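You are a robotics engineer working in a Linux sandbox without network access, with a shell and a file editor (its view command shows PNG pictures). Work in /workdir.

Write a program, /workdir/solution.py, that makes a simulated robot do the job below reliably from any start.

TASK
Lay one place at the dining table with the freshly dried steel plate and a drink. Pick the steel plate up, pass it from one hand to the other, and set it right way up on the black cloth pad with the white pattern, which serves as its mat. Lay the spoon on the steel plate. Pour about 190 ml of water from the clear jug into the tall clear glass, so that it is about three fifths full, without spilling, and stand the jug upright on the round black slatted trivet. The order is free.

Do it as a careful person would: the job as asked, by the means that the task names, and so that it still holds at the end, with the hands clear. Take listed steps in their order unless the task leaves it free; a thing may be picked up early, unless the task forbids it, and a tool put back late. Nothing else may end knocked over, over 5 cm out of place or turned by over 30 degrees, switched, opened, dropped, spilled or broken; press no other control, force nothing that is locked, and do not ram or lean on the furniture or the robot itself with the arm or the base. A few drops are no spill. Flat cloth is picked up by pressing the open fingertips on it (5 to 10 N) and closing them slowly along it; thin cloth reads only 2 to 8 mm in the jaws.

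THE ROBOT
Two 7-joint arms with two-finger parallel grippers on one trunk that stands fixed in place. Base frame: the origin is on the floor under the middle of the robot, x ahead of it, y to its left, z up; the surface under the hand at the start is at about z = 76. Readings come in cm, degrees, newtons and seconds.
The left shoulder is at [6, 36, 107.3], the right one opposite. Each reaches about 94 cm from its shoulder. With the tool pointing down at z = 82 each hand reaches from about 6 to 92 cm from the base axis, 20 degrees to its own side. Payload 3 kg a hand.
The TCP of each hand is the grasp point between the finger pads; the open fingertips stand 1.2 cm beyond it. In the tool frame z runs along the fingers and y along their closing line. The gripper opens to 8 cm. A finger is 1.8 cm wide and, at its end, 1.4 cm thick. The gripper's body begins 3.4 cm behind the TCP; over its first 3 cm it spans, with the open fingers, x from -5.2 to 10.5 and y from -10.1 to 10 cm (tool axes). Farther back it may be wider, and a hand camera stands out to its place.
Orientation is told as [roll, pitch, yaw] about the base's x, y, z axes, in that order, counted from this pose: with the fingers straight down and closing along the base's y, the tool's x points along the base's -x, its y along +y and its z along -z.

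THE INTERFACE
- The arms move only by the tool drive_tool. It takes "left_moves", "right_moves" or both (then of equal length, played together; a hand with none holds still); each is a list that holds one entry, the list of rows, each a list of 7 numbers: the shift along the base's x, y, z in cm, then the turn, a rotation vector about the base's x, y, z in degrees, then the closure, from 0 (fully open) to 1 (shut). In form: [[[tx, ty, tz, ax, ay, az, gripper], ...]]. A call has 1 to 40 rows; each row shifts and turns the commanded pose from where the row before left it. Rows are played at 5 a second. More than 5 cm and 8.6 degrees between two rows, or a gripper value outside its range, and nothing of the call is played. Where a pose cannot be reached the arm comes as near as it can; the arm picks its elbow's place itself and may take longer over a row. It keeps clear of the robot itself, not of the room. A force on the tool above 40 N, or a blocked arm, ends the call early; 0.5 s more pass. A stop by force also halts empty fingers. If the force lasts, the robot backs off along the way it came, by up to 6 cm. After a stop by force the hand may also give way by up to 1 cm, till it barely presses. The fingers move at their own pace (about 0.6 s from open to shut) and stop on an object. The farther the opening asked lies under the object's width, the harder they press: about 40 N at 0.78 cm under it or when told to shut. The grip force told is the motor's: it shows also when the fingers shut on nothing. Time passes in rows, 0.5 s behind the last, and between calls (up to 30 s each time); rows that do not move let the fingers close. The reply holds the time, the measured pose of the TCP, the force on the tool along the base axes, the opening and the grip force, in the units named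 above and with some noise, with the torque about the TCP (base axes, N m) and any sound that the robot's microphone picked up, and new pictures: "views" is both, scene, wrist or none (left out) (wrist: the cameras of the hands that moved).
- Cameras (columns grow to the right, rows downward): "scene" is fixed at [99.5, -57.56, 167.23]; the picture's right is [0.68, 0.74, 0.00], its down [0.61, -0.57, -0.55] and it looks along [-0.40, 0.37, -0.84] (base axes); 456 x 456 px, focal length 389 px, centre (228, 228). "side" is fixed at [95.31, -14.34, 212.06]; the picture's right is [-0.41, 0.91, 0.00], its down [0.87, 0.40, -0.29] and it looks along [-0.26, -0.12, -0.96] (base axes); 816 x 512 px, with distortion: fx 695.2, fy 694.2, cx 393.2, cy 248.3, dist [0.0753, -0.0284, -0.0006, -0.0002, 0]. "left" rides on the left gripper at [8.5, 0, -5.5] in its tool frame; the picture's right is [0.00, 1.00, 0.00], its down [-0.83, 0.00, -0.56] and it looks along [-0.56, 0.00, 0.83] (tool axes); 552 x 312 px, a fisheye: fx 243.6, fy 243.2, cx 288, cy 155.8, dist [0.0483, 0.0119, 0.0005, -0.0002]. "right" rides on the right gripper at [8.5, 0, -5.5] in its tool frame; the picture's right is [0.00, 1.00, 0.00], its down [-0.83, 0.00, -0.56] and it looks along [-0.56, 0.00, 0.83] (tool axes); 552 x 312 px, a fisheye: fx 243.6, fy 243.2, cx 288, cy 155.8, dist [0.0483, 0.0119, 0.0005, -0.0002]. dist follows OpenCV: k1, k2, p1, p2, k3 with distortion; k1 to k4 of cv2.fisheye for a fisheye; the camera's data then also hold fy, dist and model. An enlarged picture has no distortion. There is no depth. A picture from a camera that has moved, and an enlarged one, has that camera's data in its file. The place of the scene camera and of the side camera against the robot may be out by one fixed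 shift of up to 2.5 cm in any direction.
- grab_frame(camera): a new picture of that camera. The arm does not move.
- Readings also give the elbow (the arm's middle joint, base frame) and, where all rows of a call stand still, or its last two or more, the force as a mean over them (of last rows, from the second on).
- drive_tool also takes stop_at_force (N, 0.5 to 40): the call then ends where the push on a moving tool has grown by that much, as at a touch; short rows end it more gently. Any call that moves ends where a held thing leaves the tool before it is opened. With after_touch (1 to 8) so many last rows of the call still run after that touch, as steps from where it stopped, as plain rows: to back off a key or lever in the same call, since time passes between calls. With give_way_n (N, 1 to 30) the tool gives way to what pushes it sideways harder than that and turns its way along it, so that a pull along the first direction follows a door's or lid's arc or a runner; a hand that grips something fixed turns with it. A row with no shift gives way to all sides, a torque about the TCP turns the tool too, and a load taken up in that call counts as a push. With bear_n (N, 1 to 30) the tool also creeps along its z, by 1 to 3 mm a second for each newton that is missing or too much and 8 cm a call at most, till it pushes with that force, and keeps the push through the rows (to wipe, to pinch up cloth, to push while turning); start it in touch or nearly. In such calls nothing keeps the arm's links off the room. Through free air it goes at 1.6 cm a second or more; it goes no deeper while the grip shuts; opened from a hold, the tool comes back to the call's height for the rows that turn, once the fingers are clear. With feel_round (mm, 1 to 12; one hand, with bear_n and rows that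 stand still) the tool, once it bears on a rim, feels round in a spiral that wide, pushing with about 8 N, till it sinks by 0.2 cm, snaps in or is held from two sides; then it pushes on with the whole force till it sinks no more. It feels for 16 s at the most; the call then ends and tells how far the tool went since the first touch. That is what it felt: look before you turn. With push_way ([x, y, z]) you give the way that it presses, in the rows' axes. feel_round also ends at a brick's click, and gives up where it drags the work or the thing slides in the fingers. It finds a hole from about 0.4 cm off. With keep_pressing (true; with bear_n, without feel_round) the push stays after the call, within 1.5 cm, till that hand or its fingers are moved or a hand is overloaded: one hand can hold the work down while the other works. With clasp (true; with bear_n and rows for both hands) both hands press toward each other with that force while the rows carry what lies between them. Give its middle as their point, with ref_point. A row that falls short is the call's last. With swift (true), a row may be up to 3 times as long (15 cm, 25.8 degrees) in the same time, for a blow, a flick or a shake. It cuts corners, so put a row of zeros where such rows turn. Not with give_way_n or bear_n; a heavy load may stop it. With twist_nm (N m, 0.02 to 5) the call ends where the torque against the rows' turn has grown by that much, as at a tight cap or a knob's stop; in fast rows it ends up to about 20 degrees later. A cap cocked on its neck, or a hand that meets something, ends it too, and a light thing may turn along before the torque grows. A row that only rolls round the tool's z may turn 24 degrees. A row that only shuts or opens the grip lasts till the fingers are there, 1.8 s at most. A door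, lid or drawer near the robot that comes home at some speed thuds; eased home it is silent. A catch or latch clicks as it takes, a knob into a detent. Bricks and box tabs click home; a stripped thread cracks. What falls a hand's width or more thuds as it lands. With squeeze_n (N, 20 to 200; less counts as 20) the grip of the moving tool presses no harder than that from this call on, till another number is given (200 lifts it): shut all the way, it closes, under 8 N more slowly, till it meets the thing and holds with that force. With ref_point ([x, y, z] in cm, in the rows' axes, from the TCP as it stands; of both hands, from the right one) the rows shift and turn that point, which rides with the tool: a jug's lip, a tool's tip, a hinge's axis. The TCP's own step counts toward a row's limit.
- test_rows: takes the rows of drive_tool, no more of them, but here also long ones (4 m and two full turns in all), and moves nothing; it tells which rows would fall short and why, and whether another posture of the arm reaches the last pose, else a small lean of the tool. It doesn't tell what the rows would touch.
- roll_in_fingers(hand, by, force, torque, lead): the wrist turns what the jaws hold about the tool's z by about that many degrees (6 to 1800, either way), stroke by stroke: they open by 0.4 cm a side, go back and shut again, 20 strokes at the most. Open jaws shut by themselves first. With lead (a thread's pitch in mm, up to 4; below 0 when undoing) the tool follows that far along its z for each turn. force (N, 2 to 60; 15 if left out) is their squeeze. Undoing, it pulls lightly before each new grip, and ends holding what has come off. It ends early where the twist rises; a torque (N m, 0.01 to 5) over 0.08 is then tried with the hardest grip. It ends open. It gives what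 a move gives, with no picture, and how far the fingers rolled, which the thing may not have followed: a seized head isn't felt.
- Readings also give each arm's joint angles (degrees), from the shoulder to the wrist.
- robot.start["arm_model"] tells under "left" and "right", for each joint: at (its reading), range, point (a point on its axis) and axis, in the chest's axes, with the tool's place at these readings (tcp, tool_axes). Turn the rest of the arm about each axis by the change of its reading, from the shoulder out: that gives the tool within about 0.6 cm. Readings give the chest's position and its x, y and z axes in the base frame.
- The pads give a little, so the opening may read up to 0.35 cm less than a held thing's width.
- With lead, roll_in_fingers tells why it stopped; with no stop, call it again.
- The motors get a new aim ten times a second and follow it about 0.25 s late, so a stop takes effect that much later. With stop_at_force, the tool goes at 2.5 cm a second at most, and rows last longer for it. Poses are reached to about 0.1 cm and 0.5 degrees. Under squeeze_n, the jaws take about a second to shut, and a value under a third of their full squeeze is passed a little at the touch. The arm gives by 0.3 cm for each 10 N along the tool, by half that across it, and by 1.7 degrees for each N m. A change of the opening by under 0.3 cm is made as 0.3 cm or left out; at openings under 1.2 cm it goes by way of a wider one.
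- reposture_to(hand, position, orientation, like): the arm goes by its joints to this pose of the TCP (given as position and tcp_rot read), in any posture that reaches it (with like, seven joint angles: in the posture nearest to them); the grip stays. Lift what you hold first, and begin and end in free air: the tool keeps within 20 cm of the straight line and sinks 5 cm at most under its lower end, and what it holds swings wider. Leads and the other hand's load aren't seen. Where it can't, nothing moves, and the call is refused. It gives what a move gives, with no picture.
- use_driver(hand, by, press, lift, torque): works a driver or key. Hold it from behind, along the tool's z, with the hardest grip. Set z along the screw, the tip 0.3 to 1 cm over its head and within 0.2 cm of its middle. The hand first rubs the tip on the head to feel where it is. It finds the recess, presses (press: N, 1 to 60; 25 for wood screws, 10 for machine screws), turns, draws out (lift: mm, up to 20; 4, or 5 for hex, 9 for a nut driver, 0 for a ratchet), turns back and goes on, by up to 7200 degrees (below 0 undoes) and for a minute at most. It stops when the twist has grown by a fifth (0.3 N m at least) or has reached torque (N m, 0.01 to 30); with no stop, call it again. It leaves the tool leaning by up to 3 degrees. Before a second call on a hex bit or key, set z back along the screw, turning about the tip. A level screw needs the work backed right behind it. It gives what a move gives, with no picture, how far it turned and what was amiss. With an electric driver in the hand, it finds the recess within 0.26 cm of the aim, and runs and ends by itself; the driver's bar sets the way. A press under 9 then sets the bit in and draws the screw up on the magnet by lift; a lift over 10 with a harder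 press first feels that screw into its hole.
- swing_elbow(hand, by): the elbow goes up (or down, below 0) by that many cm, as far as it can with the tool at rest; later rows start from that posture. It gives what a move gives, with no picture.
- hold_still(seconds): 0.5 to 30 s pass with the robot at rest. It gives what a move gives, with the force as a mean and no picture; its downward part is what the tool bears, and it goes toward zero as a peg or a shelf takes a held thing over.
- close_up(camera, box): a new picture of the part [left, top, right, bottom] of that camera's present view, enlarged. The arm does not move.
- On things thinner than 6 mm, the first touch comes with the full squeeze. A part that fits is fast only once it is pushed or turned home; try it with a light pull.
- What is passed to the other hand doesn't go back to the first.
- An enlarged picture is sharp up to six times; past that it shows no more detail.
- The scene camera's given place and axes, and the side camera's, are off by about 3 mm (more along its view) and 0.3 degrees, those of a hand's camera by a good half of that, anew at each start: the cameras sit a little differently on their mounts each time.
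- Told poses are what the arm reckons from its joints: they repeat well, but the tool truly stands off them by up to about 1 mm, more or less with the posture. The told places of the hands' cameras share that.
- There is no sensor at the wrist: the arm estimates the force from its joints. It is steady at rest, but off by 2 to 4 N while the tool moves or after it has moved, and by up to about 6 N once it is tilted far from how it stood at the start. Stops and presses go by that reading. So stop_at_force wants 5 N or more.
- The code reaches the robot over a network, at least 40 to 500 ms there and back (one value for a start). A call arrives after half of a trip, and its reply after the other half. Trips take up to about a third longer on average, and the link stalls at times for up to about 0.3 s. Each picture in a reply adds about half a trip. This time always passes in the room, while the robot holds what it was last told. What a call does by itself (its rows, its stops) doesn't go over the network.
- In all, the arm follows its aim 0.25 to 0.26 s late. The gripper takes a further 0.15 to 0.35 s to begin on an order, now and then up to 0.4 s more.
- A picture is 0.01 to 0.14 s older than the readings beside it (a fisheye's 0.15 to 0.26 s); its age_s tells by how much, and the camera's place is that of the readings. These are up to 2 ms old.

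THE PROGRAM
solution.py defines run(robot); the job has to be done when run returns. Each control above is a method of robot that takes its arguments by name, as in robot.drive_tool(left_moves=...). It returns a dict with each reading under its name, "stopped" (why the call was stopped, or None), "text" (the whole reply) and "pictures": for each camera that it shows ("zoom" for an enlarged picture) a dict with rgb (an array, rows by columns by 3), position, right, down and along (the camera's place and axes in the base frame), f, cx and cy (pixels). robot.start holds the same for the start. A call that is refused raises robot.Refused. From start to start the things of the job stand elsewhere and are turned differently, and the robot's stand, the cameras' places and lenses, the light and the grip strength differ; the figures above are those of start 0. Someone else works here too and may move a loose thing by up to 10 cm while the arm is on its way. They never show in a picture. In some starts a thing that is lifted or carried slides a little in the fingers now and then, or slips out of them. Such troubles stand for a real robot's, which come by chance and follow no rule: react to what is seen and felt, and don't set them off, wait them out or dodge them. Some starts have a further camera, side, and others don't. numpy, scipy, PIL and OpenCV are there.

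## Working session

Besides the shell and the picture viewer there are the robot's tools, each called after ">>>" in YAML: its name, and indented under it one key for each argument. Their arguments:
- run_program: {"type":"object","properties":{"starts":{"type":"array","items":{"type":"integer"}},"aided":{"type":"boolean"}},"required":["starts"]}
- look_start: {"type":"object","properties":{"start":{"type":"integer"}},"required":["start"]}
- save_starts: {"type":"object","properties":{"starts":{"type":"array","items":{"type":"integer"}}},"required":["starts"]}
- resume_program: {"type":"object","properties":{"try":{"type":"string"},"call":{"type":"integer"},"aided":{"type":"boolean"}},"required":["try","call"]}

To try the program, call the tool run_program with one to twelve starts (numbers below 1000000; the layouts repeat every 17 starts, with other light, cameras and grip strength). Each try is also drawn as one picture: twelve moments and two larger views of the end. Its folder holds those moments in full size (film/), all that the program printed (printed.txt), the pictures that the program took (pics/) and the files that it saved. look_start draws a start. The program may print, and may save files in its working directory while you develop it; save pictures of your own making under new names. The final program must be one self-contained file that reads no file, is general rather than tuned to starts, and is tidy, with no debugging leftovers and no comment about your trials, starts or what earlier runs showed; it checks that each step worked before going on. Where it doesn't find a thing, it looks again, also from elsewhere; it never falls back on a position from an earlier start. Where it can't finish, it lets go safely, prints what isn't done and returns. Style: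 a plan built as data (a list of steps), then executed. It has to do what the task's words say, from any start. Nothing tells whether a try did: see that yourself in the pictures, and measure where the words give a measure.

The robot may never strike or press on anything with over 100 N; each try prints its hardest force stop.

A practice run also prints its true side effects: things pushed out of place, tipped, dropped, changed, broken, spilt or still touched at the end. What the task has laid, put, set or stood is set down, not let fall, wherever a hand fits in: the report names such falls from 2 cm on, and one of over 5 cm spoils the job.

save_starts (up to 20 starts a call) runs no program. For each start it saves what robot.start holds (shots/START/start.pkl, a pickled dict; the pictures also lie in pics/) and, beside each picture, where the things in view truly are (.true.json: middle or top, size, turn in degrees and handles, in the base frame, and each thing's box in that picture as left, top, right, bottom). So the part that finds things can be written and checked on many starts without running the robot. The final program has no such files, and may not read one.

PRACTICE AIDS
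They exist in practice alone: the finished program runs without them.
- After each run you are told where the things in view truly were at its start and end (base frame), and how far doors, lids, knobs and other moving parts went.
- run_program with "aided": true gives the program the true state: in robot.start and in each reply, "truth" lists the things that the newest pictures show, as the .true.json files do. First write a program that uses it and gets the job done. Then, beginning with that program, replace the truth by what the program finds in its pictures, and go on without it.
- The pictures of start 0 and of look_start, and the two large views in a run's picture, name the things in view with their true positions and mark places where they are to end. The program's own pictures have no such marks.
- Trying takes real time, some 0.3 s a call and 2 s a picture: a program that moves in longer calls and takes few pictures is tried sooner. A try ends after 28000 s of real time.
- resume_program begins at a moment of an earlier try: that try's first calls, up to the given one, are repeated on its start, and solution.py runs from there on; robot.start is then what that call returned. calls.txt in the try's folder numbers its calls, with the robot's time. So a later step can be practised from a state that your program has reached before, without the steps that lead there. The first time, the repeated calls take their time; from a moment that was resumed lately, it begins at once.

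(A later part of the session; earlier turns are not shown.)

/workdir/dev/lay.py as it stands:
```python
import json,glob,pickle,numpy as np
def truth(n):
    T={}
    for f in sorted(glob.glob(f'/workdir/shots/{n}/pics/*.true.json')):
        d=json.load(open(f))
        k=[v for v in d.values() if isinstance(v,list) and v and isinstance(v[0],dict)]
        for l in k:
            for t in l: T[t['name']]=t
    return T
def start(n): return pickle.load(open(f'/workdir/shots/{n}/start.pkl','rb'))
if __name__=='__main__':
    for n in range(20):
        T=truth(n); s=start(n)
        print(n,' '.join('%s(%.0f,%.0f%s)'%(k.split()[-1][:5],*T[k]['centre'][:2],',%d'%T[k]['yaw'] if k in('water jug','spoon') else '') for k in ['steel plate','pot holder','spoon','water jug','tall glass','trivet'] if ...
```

View /tmp/v/fill_039.png

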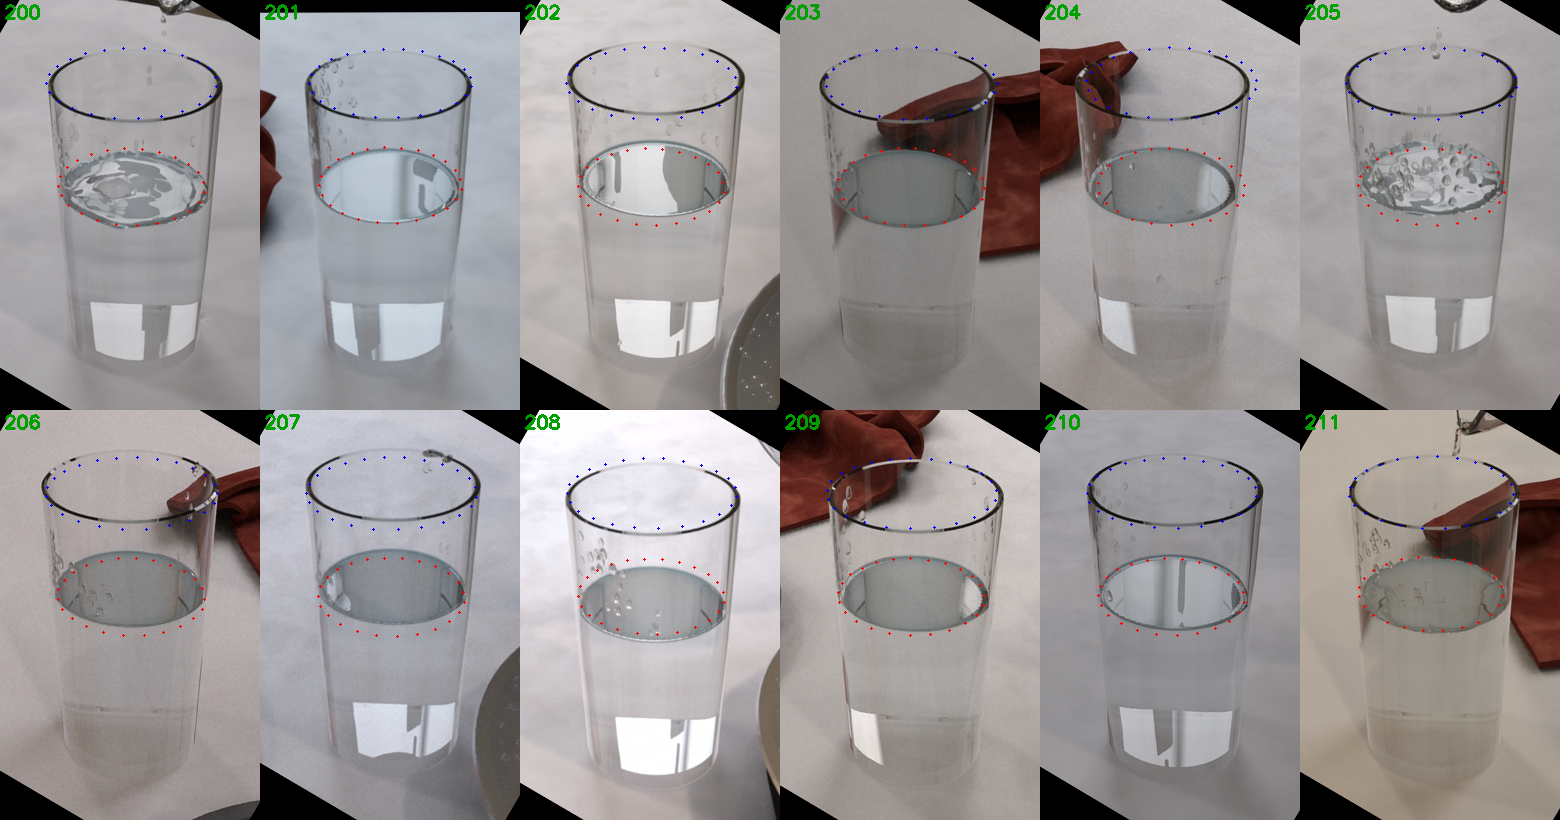

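>>> run_program:
  starts: [212,213,214,215,216,331,348,365,444,555,666,777]

```text
start 212: the program ran to its end; ended at 569 s after 322 calls; force stops 0; side effects: none; picture: runs/040_start212/film.png
truly, at the start (base frame, cm): steel plate middle [42.0, -39.4, 77.4], turned 102.0 degrees; pot holder middle [38.5, -17.9, 76.9]; spoon middle [60.0, -2.0, 76.8], turned -90.0 degrees; water jug middle [68.3, -42.1, 86.5], turned -92.0 degrees; tall glass middle [64.5, -26.0, 82.3], turned -26.0 degrees; trivet middle [82.9, -18.4, 76.9], turned 32.0 degrees; lid middle [74.9, -2.6, 77.1], turned -44.0 degrees; toothpick tube middle [76.3, -1.1, 77.1], turned -44.0 degrees; bag of snacks middle [79.6, 10.4, 79.2]
truly, at the end (base frame, cm): steel plate middle [38.6, -18.2, 79.2], turned 53.0 degrees; pot holder middle [38.5, -17.9, 76.9]; spoon middle [36.2, -18.4, 79.8], turned 15.0 degrees; water jug middle [81.0, -19.2, 88.3], turned -164.0 degrees; tall glass middle [64.5, -26.0, 82.3], turned -26.0 degrees; trivet middle [82.9, -18.4, 76.9], turned 32.0 degrees
The place is laid, with 196 ml in the glass.

start 213: the program ran to its end; ended at 580 s after 338 calls; force stops 0; side effects: none; picture: runs/040_start213/film.png
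truly, at the start (base frame, cm): steel plate middle [53.7, -43.5, 77.4], turned -167.0 degrees; pot holder middle [48.5, -17.9, 76.9]; spoon middle [70.0, -2.0, 76.8], turned -90.0 degrees; water jug middle [78.0, -52.4, 86.5], turned -90.0 degrees; tall glass middle [86.4, -31.1, 82.3], turned -60.0 degrees; trivet middle [79.0, -16.0, 76.9], turned -90.0 degrees
truly, at the end (base frame, cm): steel plate middle [49.1, -17.7, 79.2], turned 159.0 degrees; pot holder middle [48.5, -17.9, 76.9]; spoon middle [46.7, -17.7, 79.8], turned 0.0 degrees; water jug middle [77.3, -17.2, 88.3], turned -144.0 degrees; tall glass middle [86.4, -31.1, 82.3], turned -60.0 degrees; trivet middle [79.0, -16.0, 76.9], turned -90.0 degrees
pick_spoon: the right hand was stopped: stopped in row 3 (right hand): the held thing left the tool; the commanded pose is now the measured one
The place is laid, with 185 ml in the glass.

start 214: the program ran to its end; ended at 523 s after 302 calls; force stops 0; side effects: none; picture: runs/040_start214/film.png
truly, at the start (base frame, cm): steel plate middle [53.1, -42.1, 77.4], turned 104.0 degrees; pot holder middle [48.5, -17.9, 76.9]; spoon middle [70.0, -2.0, 76.8], turned -90.0 degrees; water jug middle [79.1, -44.2, 86.5], turned 180.0 degrees; tall glass middle [63.7, -21.9, 82.3], turned -97.0 degrees; trivet middle [91.0, -19.2, 76.9], turned 161.0 degrees
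truly, at the end (base frame, cm): steel plate middle [48.3, -17.5, 79.2], turned 73.0 degrees; pot holder middle [48.6, -17.9, 76.9]; spoon middle [50.1, -16.4, 79.8], turned -164.0 degrees; water jug middle [88.5, -18.8, 88.3], turned 170.0 degrees; tall glass middle [63.7, -21.9, 82.3], turned -97.0 degrees; trivet middle [91.0, -19.2, 76.9], turned 161.0 degrees
The place is laid, with 183 ml in the glass.

start 215: the program ran to its end; ended at 612 s after 327 calls; force stops 0; side effects: none; picture: runs/040_start215/film.png
truly, at the start (base frame, cm): steel plate middle [46.4, -30.4, 77.4], turned -6.0 degrees; pot holder middle [43.5, -7.9, 76.9]; spoon middle [65.0, 8.0, 76.8], turned -90.0 degrees; water jug middle [73.0, -42.4, 86.5], turned -90.0 degrees; tall glass middle [65.2, -20.9, 82.3], turned 50.0 degrees; trivet middle [85.6, -8.0, 76.9], turned 12.0 degrees
truly, at the end (base frame, cm): steel plate middle [44.1, -7.9, 79.2], turned -57.0 degrees; pot holder middle [43.5, -7.9, 76.9]; spoon middle [41.8, -8.1, 79.8], turned -1.0 degrees; water jug middle [83.8, -8.9, 88.3], turned -154.0 degrees; tall glass middle [65.2, -20.9, 82.3], turned 51.0 degrees; trivet middle [85.6, -8.0, 76.9], turned 12.0 degrees
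The place is laid, with 192 ml in the glass.

start 216: the program ran to its end; ended at 662 s after 344 calls; force stops 0; side effects: none; picture: runs/040_start216/film.png
truly, at the start (base frame, cm): steel plate middle [46.0, -38.0, 77.4], turned -90.0 degrees; pot holder middle [43.5, -12.9, 76.9]; spoon middle [65.0, 3.0, 76.8], turned -90.0 degrees; water jug middle [73.0, -47.4, 86.5], turned -90.0 degrees; tall glass middle [66.5, -29.3, 82.3], turned -108.0 degrees; trivet middle [74.0, -11.0, 76.9], turned -90.0 degrees
truly, at the end (base frame, cm): steel plate middle [44.0, -12.6, 79.2], turned -146.0 degrees; pot holder middle [43.5, -12.9, 76.9]; spoon middle [42.3, -12.4, 79.8], turned 0.0 degrees; water jug middle [72.3, -12.0, 88.3], turned -143.0 degrees; tall glass middle [66.5, -29.3, 82.3], turned -108.0 degrees; trivet middle [74.0, -11.0, 76.9], turned -90.0 degrees
pick_plate: the right hand was stopped: stopped in row 19 (right hand): the force on the tool changed by as much as was asked; the commanded pose now lies on the row's line, as far along as the tool got
The place is laid, with 191 ml in the glass.

start 331: the program ran to its end; ended at 533 s after 322 calls; force stops 0; side effects: none; picture: runs/040_start331/film.png
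truly, at the start (base frame, cm): steel plate middle [42.0, -39.4, 77.4], turned 102.0 degrees; pot holder middle [38.5, -17.9, 76.9]; spoon middle [60.0, -2.0, 76.8], turned -90.0 degrees; water jug middle [68.3, -42.1, 86.5], turned -92.0 degrees; tall glass middle [64.5, -26.0, 82.3], turned -26.0 degrees; trivet middle [82.9, -18.4, 76.9], turned 32.0 degrees
truly, at the end (base frame, cm): steel plate middle [38.5, -17.6, 79.2], turned 48.0 degrees; pot holder middle [38.6, -17.9, 76.9]; spoon middle [36.2, -18.0, 79.8], turned 14.0 degrees; water jug middle [80.9, -19.1, 88.3], turned -163.0 degrees; tall glass middle [64.5, -26.0, 82.3], turned -26.0 degrees; trivet middle [82.9, -18.4, 76.9], turned 32.0 degrees
The place is laid, with 191 ml in the glass.

start 348: the program ran to its end; ended at 635 s after 318 calls; force stops 0; side effects: none; picture: runs/040_start348/film.png
truly, at the start (base frame, cm): steel plate middle [42.0, -39.4, 77.4], turned 102.0 degrees; pot holder middle [38.5, -17.9, 76.9]; spoon middle [60.0, -2.0, 76.8], turned -90.0 degrees; water jug middle [68.3, -42.1, 86.5], turned -91.0 degrees; tall glass middle [64.5, -26.0, 82.3], turned -26.0 degrees; trivet middle [82.9, -18.4, 76.9], turned 32.0 degrees; lid middle [74.9, -2.6, 77.1], turned -44.0 degrees
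truly, at the end (base frame, cm): steel plate middle [38.5, -17.5, 79.2], turned 48.0 degrees; pot holder middle [38.5, -17.9, 76.9]; spoon middle [36.2, -17.7, 79.8], turned 15.0 degrees; water jug middle [80.9, -19.0, 88.3], turned -163.0 degrees; tall glass middle [64.5, -26.0, 82.3], turned -26.0 degrees; trivet middle [82.9, -18.4, 76.9], turned 32.0 degrees
The place is laid, with 184 ml in the glass.

start 365: the program ran to its end; ended at 496 s after 324 calls; force stops 0; side effects: none; picture: runs/040_start365/film.png
truly, at the start (base frame, cm): steel plate middle [42.0, -39.4, 77.4], turned 102.0 degrees; pot holder middle [38.5, -17.9, 76.9]; spoon middle [60.0, -2.0, 76.8], turned -90.0 degrees; water jug middle [68.3, -42.1, 86.5], turned -91.0 degrees; tall glass middle [64.5, -26.0, 82.3], turned -26.0 degrees; trivet middle [82.9, -18.4, 76.9], turned 32.0 degrees
truly, at the end (base frame, cm): steel plate middle [38.5, -17.7, 79.2], turned 49.0 degrees; pot holder middle [38.5, -17.9, 76.9]; spoon middle [36.1, -17.9, 79.8], turned 16.0 degrees; water jug middle [80.8, -19.4, 88.3], turned -165.0 degrees; tall glass middle [64.5, -26.0, 82.3], turned -26.0 degrees; trivet middle [82.9, -18.4, 76.9], turned 32.0 degrees
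The place is laid, with 184 ml in the glass.

start 444: the program ran to its end; ended at 500 s after 321 calls; force stops 0; side effects: none; picture: runs/040_start444/film.png
truly, at the start (base frame, cm): steel plate middle [51.0, -38.0, 77.4], turned -90.0 degrees; pot holder middle [48.5, -12.9, 76.9]; spoon middle [70.0, 3.0, 76.8], turned -90.0 degrees; water jug middle [74.8, -34.4, 86.5], turned 55.0 degrees; tall glass middle [94.3, -14.4, 82.3], turned 74.0 degrees; trivet middle [79.0, -11.0, 76.9], turned -90.0 degrees; bag of snacks middle [89.6, 15.4, 79.2]; lid middle [84.9, 2.4, 77.1], turned -44.0 degrees; toothpick tube middle [86.3, 3.9, 77.1], turned -44.0 degrees; bag of rolls middle [85.3, 33.0, 79.0]
truly, at the end (base frame, cm): steel plate middle [48.8, -12.7, 79.2], turned -124.0 degrees; pot holder middle [48.5, -12.9, 76.9]; spoon middle [46.9, -12.8, 79.8], turned 0.0 degrees; water jug middle [77.4, -12.4, 88.3], turned -144.0 degrees; tall glass middle [94.3, -14.4, 82.3], turned 74.0 degrees; trivet middle [79.0, -11.0, 76.9], turned -90.0 degrees
The place is laid, with 183 ml in the glass.

start 555: the program ran to its end; ended at 495 s after 324 calls; force stops 0; side effects: none; picture: runs/040_start555/film.png
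truly, at the start (base frame, cm): steel plate middle [46.4, -30.4, 77.4], turned -6.0 degrees; pot holder middle [43.5, -7.9, 76.9]; spoon middle [65.0, 8.0, 76.8], turned -90.0 degrees; water jug middle [73.0, -42.4, 86.5], turned -90.0 degrees; tall glass middle [65.2, -20.9, 82.3], turned 50.0 degrees; trivet middle [85.6, -8.0, 76.9], turned 12.0 degrees
truly, at the end (base frame, cm): steel plate middle [44.2, -7.5, 79.2], turned -57.0 degrees; pot holder middle [43.5, -7.9, 76.9]; spoon middle [42.1, -7.3, 79.8], turned -1.0 degrees; water jug middle [83.5, -8.8, 88.3], turned -153.0 degrees; tall glass middle [65.2, -20.9, 82.3], turned 50.0 degrees; trivet middle [85.6, -8.0, 76.9], turned 12.0 degrees
The place is laid, with 196 ml in the glass.

start 666: the program ran to its end; ended at 540 s after 321 calls; force stops 0; side effects: none; picture: runs/040_start666/film.png
truly, at the start (base frame, cm): steel plate middle [44.3, -41.0, 77.4], turned 176.0 degrees; pot holder middle [38.5, -12.9, 76.9]; spoon middle [60.0, 3.0, 76.8], turned -90.0 degrees; water jug middle [68.0, -47.4, 86.5], turned -90.0 degrees; tall glass middle [53.4, -16.8, 82.3], turned -66.0 degrees; trivet middle [69.0, -11.0, 76.9], turned -90.0 degrees
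truly, at the end (base frame, cm): steel plate middle [38.2, -12.9, 79.2], turned 145.0 degrees; pot holder middle [38.6, -12.9, 76.9]; spoon middle [36.5, -13.8, 79.8], turned 30.0 degrees; water jug middle [67.1, -12.4, 88.3], turned -143.0 degrees; tall glass middle [53.4, -16.8, 82.3], turned -66.0 degrees; trivet middle [69.0, -11.0, 76.9], turned -90.0 degrees
The place is laid, with 183 ml in the glass.

start 777: the program ran to its end; ended at 492 s after 320 calls; force stops 0; side effects: none; picture: runs/040_start777/film.png
truly, at the start (base frame, cm): steel plate middle [46.0, -38.0, 77.4], turned -90.0 degrees; pot holder middle [43.5, -12.9, 76.9]; spoon middle [65.0, 3.0, 76.8], turned -90.0 degrees; water jug middle [73.0, -47.4, 86.5], turned -90.0 degrees; tall glass middle [66.5, -29.3, 82.3], turned -108.0 degrees; trivet middle [74.0, -11.0, 76.9], turned -90.0 degrees
truly, at the end (base frame, cm): steel plate middle [44.0, -12.3, 79.2], turned -124.0 degrees; pot holder middle [43.5, -12.9, 76.9]; spoon middle [42.1, -12.3, 79.8], turned 0.0 degrees; water jug middle [72.3, -12.3, 88.3], turned -144.0 degrees; tall glass middle [66.5, -29.3, 82.3], turned -108.0 degrees; trivet middle [74.0, -11.0, 76.9], turned -90.0 degrees
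The place is laid, with 184 ml in the glass.
```

```bash
cd /workdir; python dev/fill.py 040; python - <<'EOF'
import glob,cv2,numpy as np
ims=[]
for d in sorted(glob.glob('/workdir/runs/039_*')+glob.glob('/workdir/runs/040_*')):
    im=cv2.resize(cv2.imread(sorted(glob.glob(d+'/film/*.png'))[-1]),(300,300),interpolation=cv2.INTER_AREA); cv2.putText(im,d.split('start')[-1],(4,20),0,.7,(0,255,0),2); ims.append(im)
cv2.imwrite('/tmp/v/ends.png',np.vstack([np.hstack(ims[i:i+6]) for i in range(0,24,6)]))
EOF
cmp solution.py final_v1.py && echo same; grep -n "#" solution.py | cut -c1-150
```

```text
same
25:# ------------------------------------------------------------------ geometry
127:# ------------------------------------------------------------------- cameras
172:# ---------------------------------------------------------------------- arms
175:SIGHT = vec(-sin(24), 0, cos(24))      # middle of the hand camera's free view, tool axes
176:HIGH = 113.0                           # the TCP travels at this height or above
177:# Turned in farther than this, a shoulder's bulge swings out; on the left a chair stands there.
181:# The hand and the wrist as balls (x, y, z, radius) in the tool frame.
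187:# The forearm, with the bracket on its side, as balls about the wrist's centre: y along the hinge, z along the forearm.
215:    # readings
236:    # kinematics, for many postures at once
350:    # moves
477:# -------------------------------------------------------------------- seeing
519:# edges: what shows of the thing, in a frame that stands under its middle; level: the height of its main edges;
520:# turns: how many directions to try; dark: the grey that it stays under (the table is 200), if it is dark;
521:# lined: its edge is a thin dark line; size, top: the room that it takes; sure: the match that counts as found.
533:CELL = 0.25                                   # the map of the table top
563:        covered &= pixels[..., 1] < 0.69 * view.size[1]      # the fingers show below
657:    if shape.lined:      # anything may show through a clear thing and spoil its rough match
666:    if name == 'jug':    # only the small spout tells how it is turned
732:# ------------------------------------------------- how the things are handled
748:# Rows of (tip, slant, depth, rise). The first hand pinches the plate's wall and works it deep into the fingers;
749:# the second holds the flat rim and lets it ease out between the pads, as the palm would meet the table otherwise.
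756:# Where the spoon's handle can be taken, the best place first.
760:SPOON_ON_PLATE = pose((-2.0, 0, 1.2), turn(Y * 7.5))     # its bowl on the plate's floor, its handle on the rim
762:SPOUT = vec(-6.35, 0, 21.0)                              # the jug's +x points to its handle
766:JUG_SAG = turned_about((7, 0, 14), (0, -3.5, 2.5))       # as it settles on the fingers
767:CARRY_HEIGHT = 18.0                                      # of the jug's foot, over the glass's rim
768:WATER = 190.0                                            # ml
769:FLOW = 30.0                                              # ml that leave the jug for each further degree
777:# Tool poses in the jug's frame to turn it on the spot by the top of its handle; the slanted one reaches farthest.
789:# ------------------------------------------------------- the robot at the table
792:# A held thing, with its frame and its balls in the tool frame.
794:# The openings that mean a hold; the closure and the way back to let go.
797:# What a thing is to end on, how high, and how near to its middle.
816:        self.things, self.guesses = {}, {}       # frames of the things on the table
817:        self.homes = {}                          # where the held things were taken from
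818:        self.unseen = set()                      # things that were searched for in vain
819:        self.held, self.busy = {}, {}            # for each side: what the hand holds, and what its fingers are at
863:    # choosing among ways
907:        first = 2 if way == 'there' else 0      # where the hand is, it may be near to something
959:    # looking
1097:# ----------------------------------------------------------------- the steps
1105:        self.worker = None          # the hand that took the last thing
1106:        self.lookouts = {}          # for each side: from where its camera can watch the glass
1107:        self.poured, self.tilted = 0.0, 0.0      # the water in the glass, and how far the jug was tilted for it
1108:        self.done = set()           # the plan's results that do not show in the things' places
1145:    # the plate
1166:            if plate[2, :3] @ heading(azimuth) > -0.04:      # no finger fits under the low side of a leaning plate
1182:            # The jaws close as the plate slides in, which the robot may take for a loss.
1290:    # the spoon
1311:        for skip in (FLAT, [*FLAT, 'heaps']):      # where there is no other way, the hand may brush a soft heap
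1334:        for slope in (0, 9, 18):      # the end of its handle may lie on something
1377:    # the jug
1476:            # Upright, the jug cannot be carried from one bend of the wrist to the other: try the best of each kind.
1555:        # The lower finger may be wedged in the loop: close by little steps, and give the jug time to slide off it.
1642:# ------------------------------------------------------------------ the plan
1644:# (thing, what comes before, what holds once it is seen on its support)
1649:# The first step is done that has tries left and all that it needs, and whose aim does not hold yet.
1650:# Its tries are counted anew after a step that gives what it needs.
```

View /tmp/v/fill_040.png

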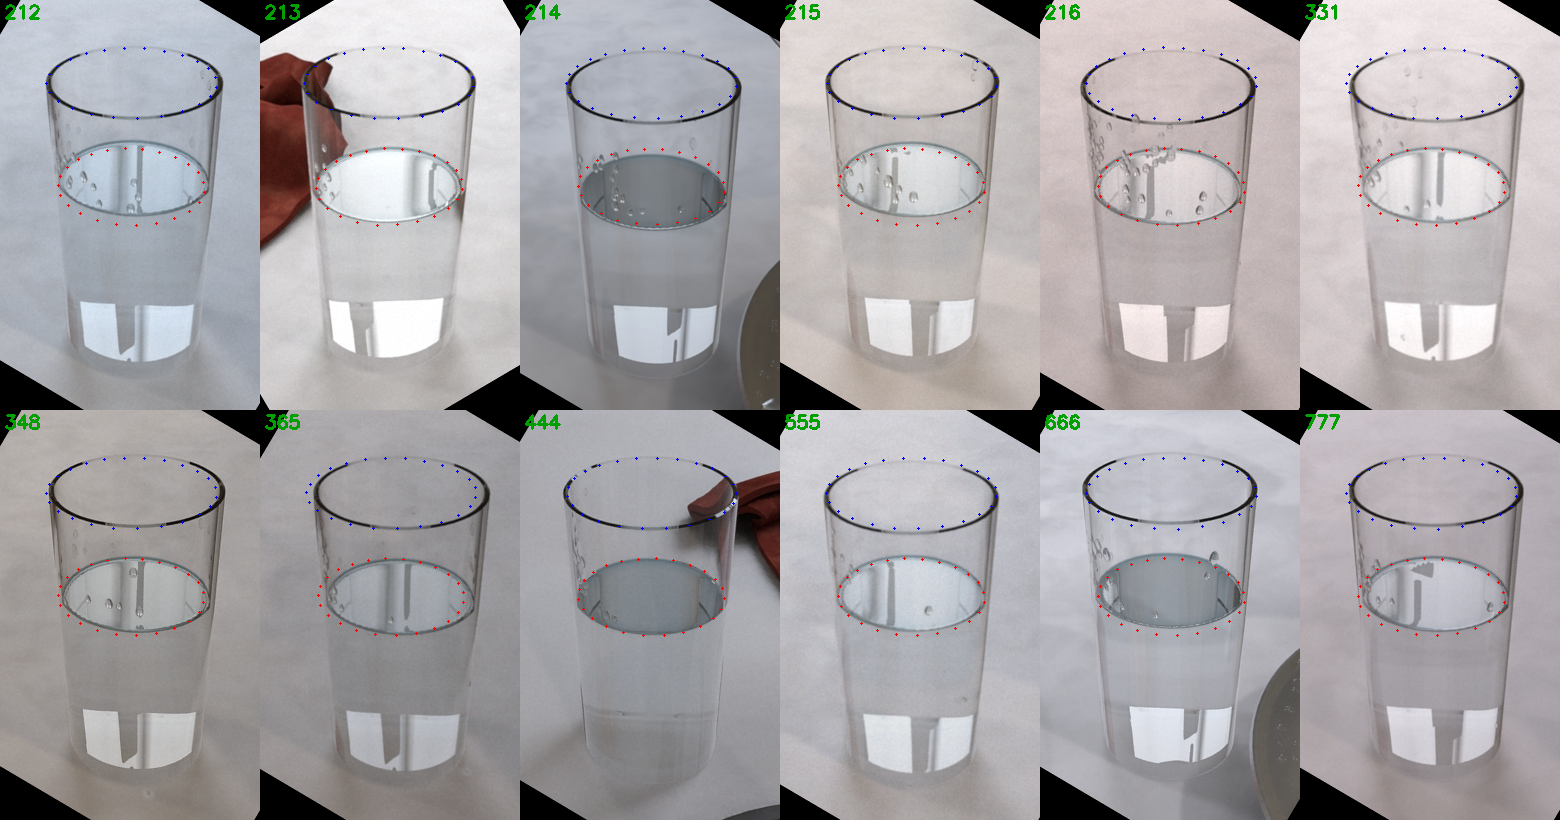

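View /tmp/v/ends.png

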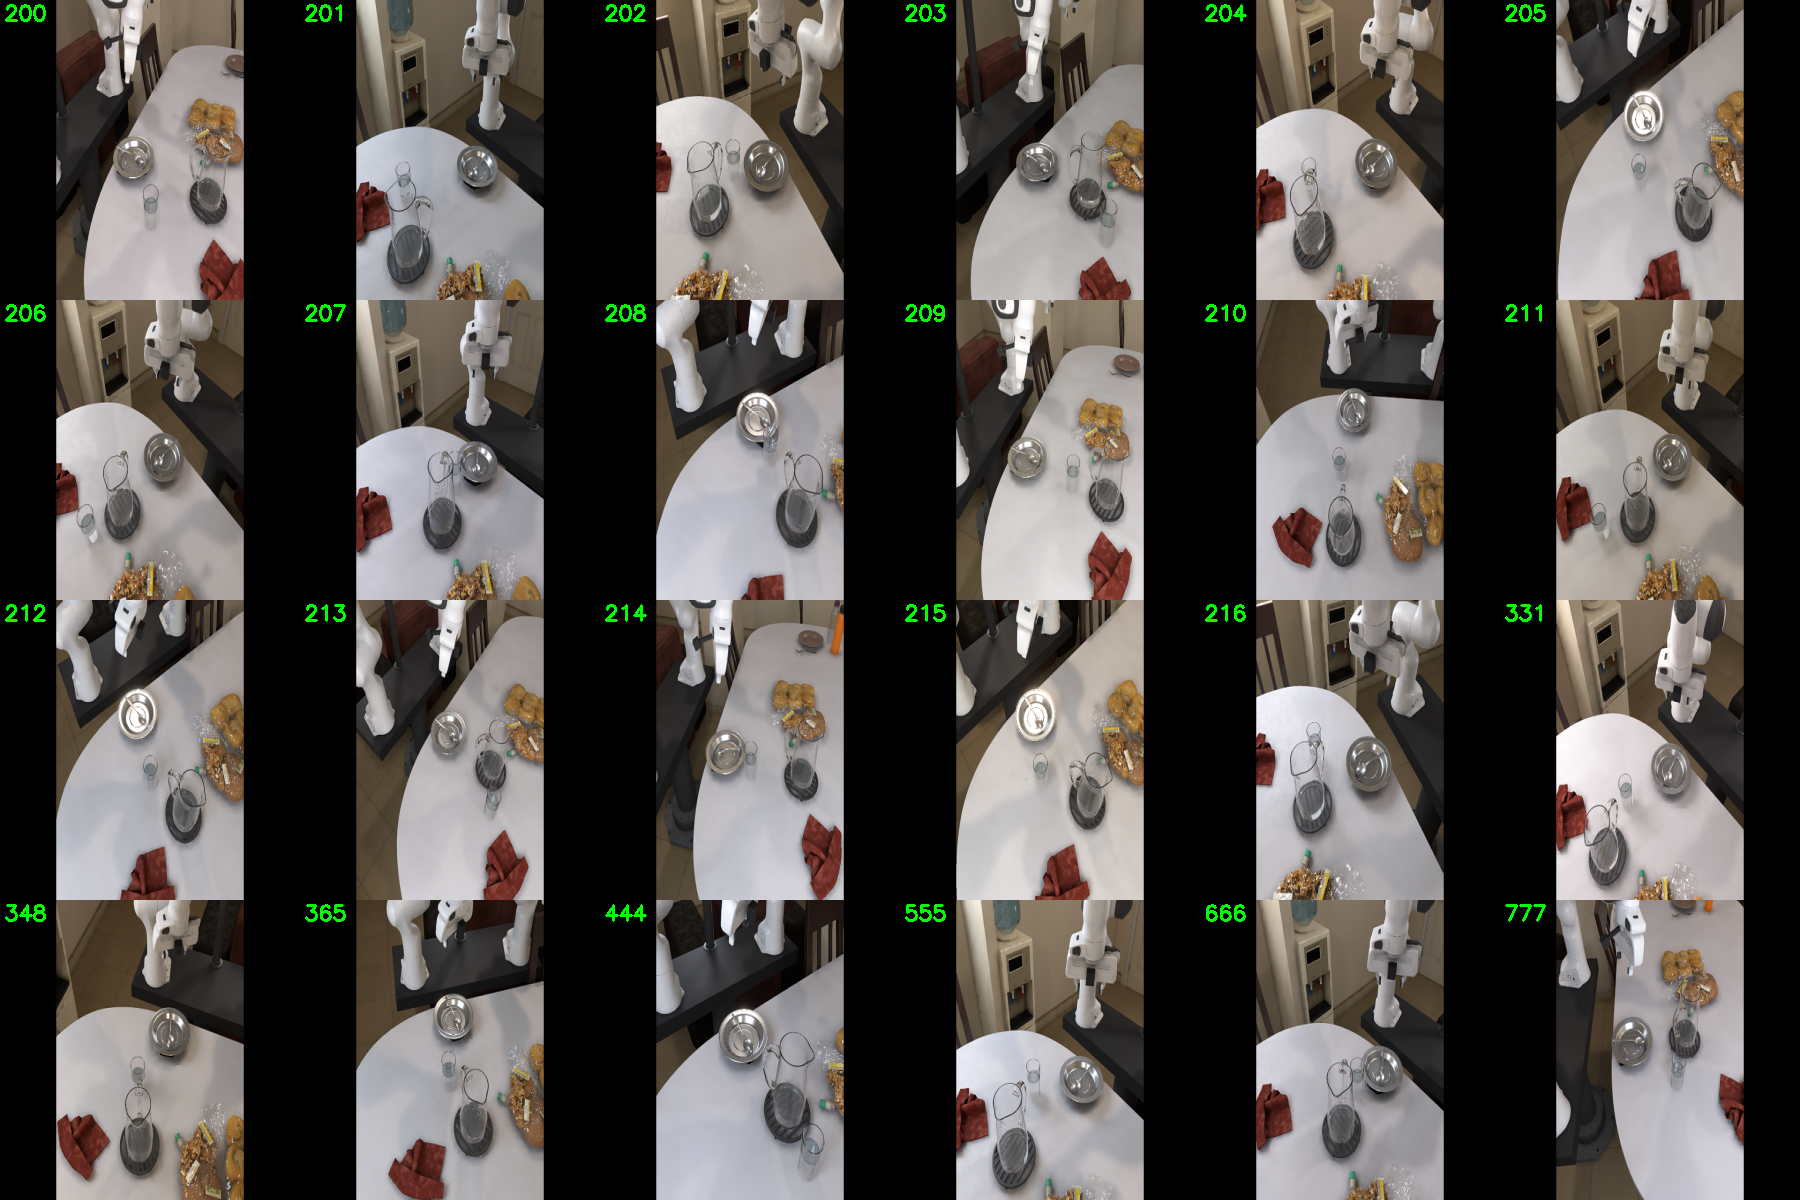

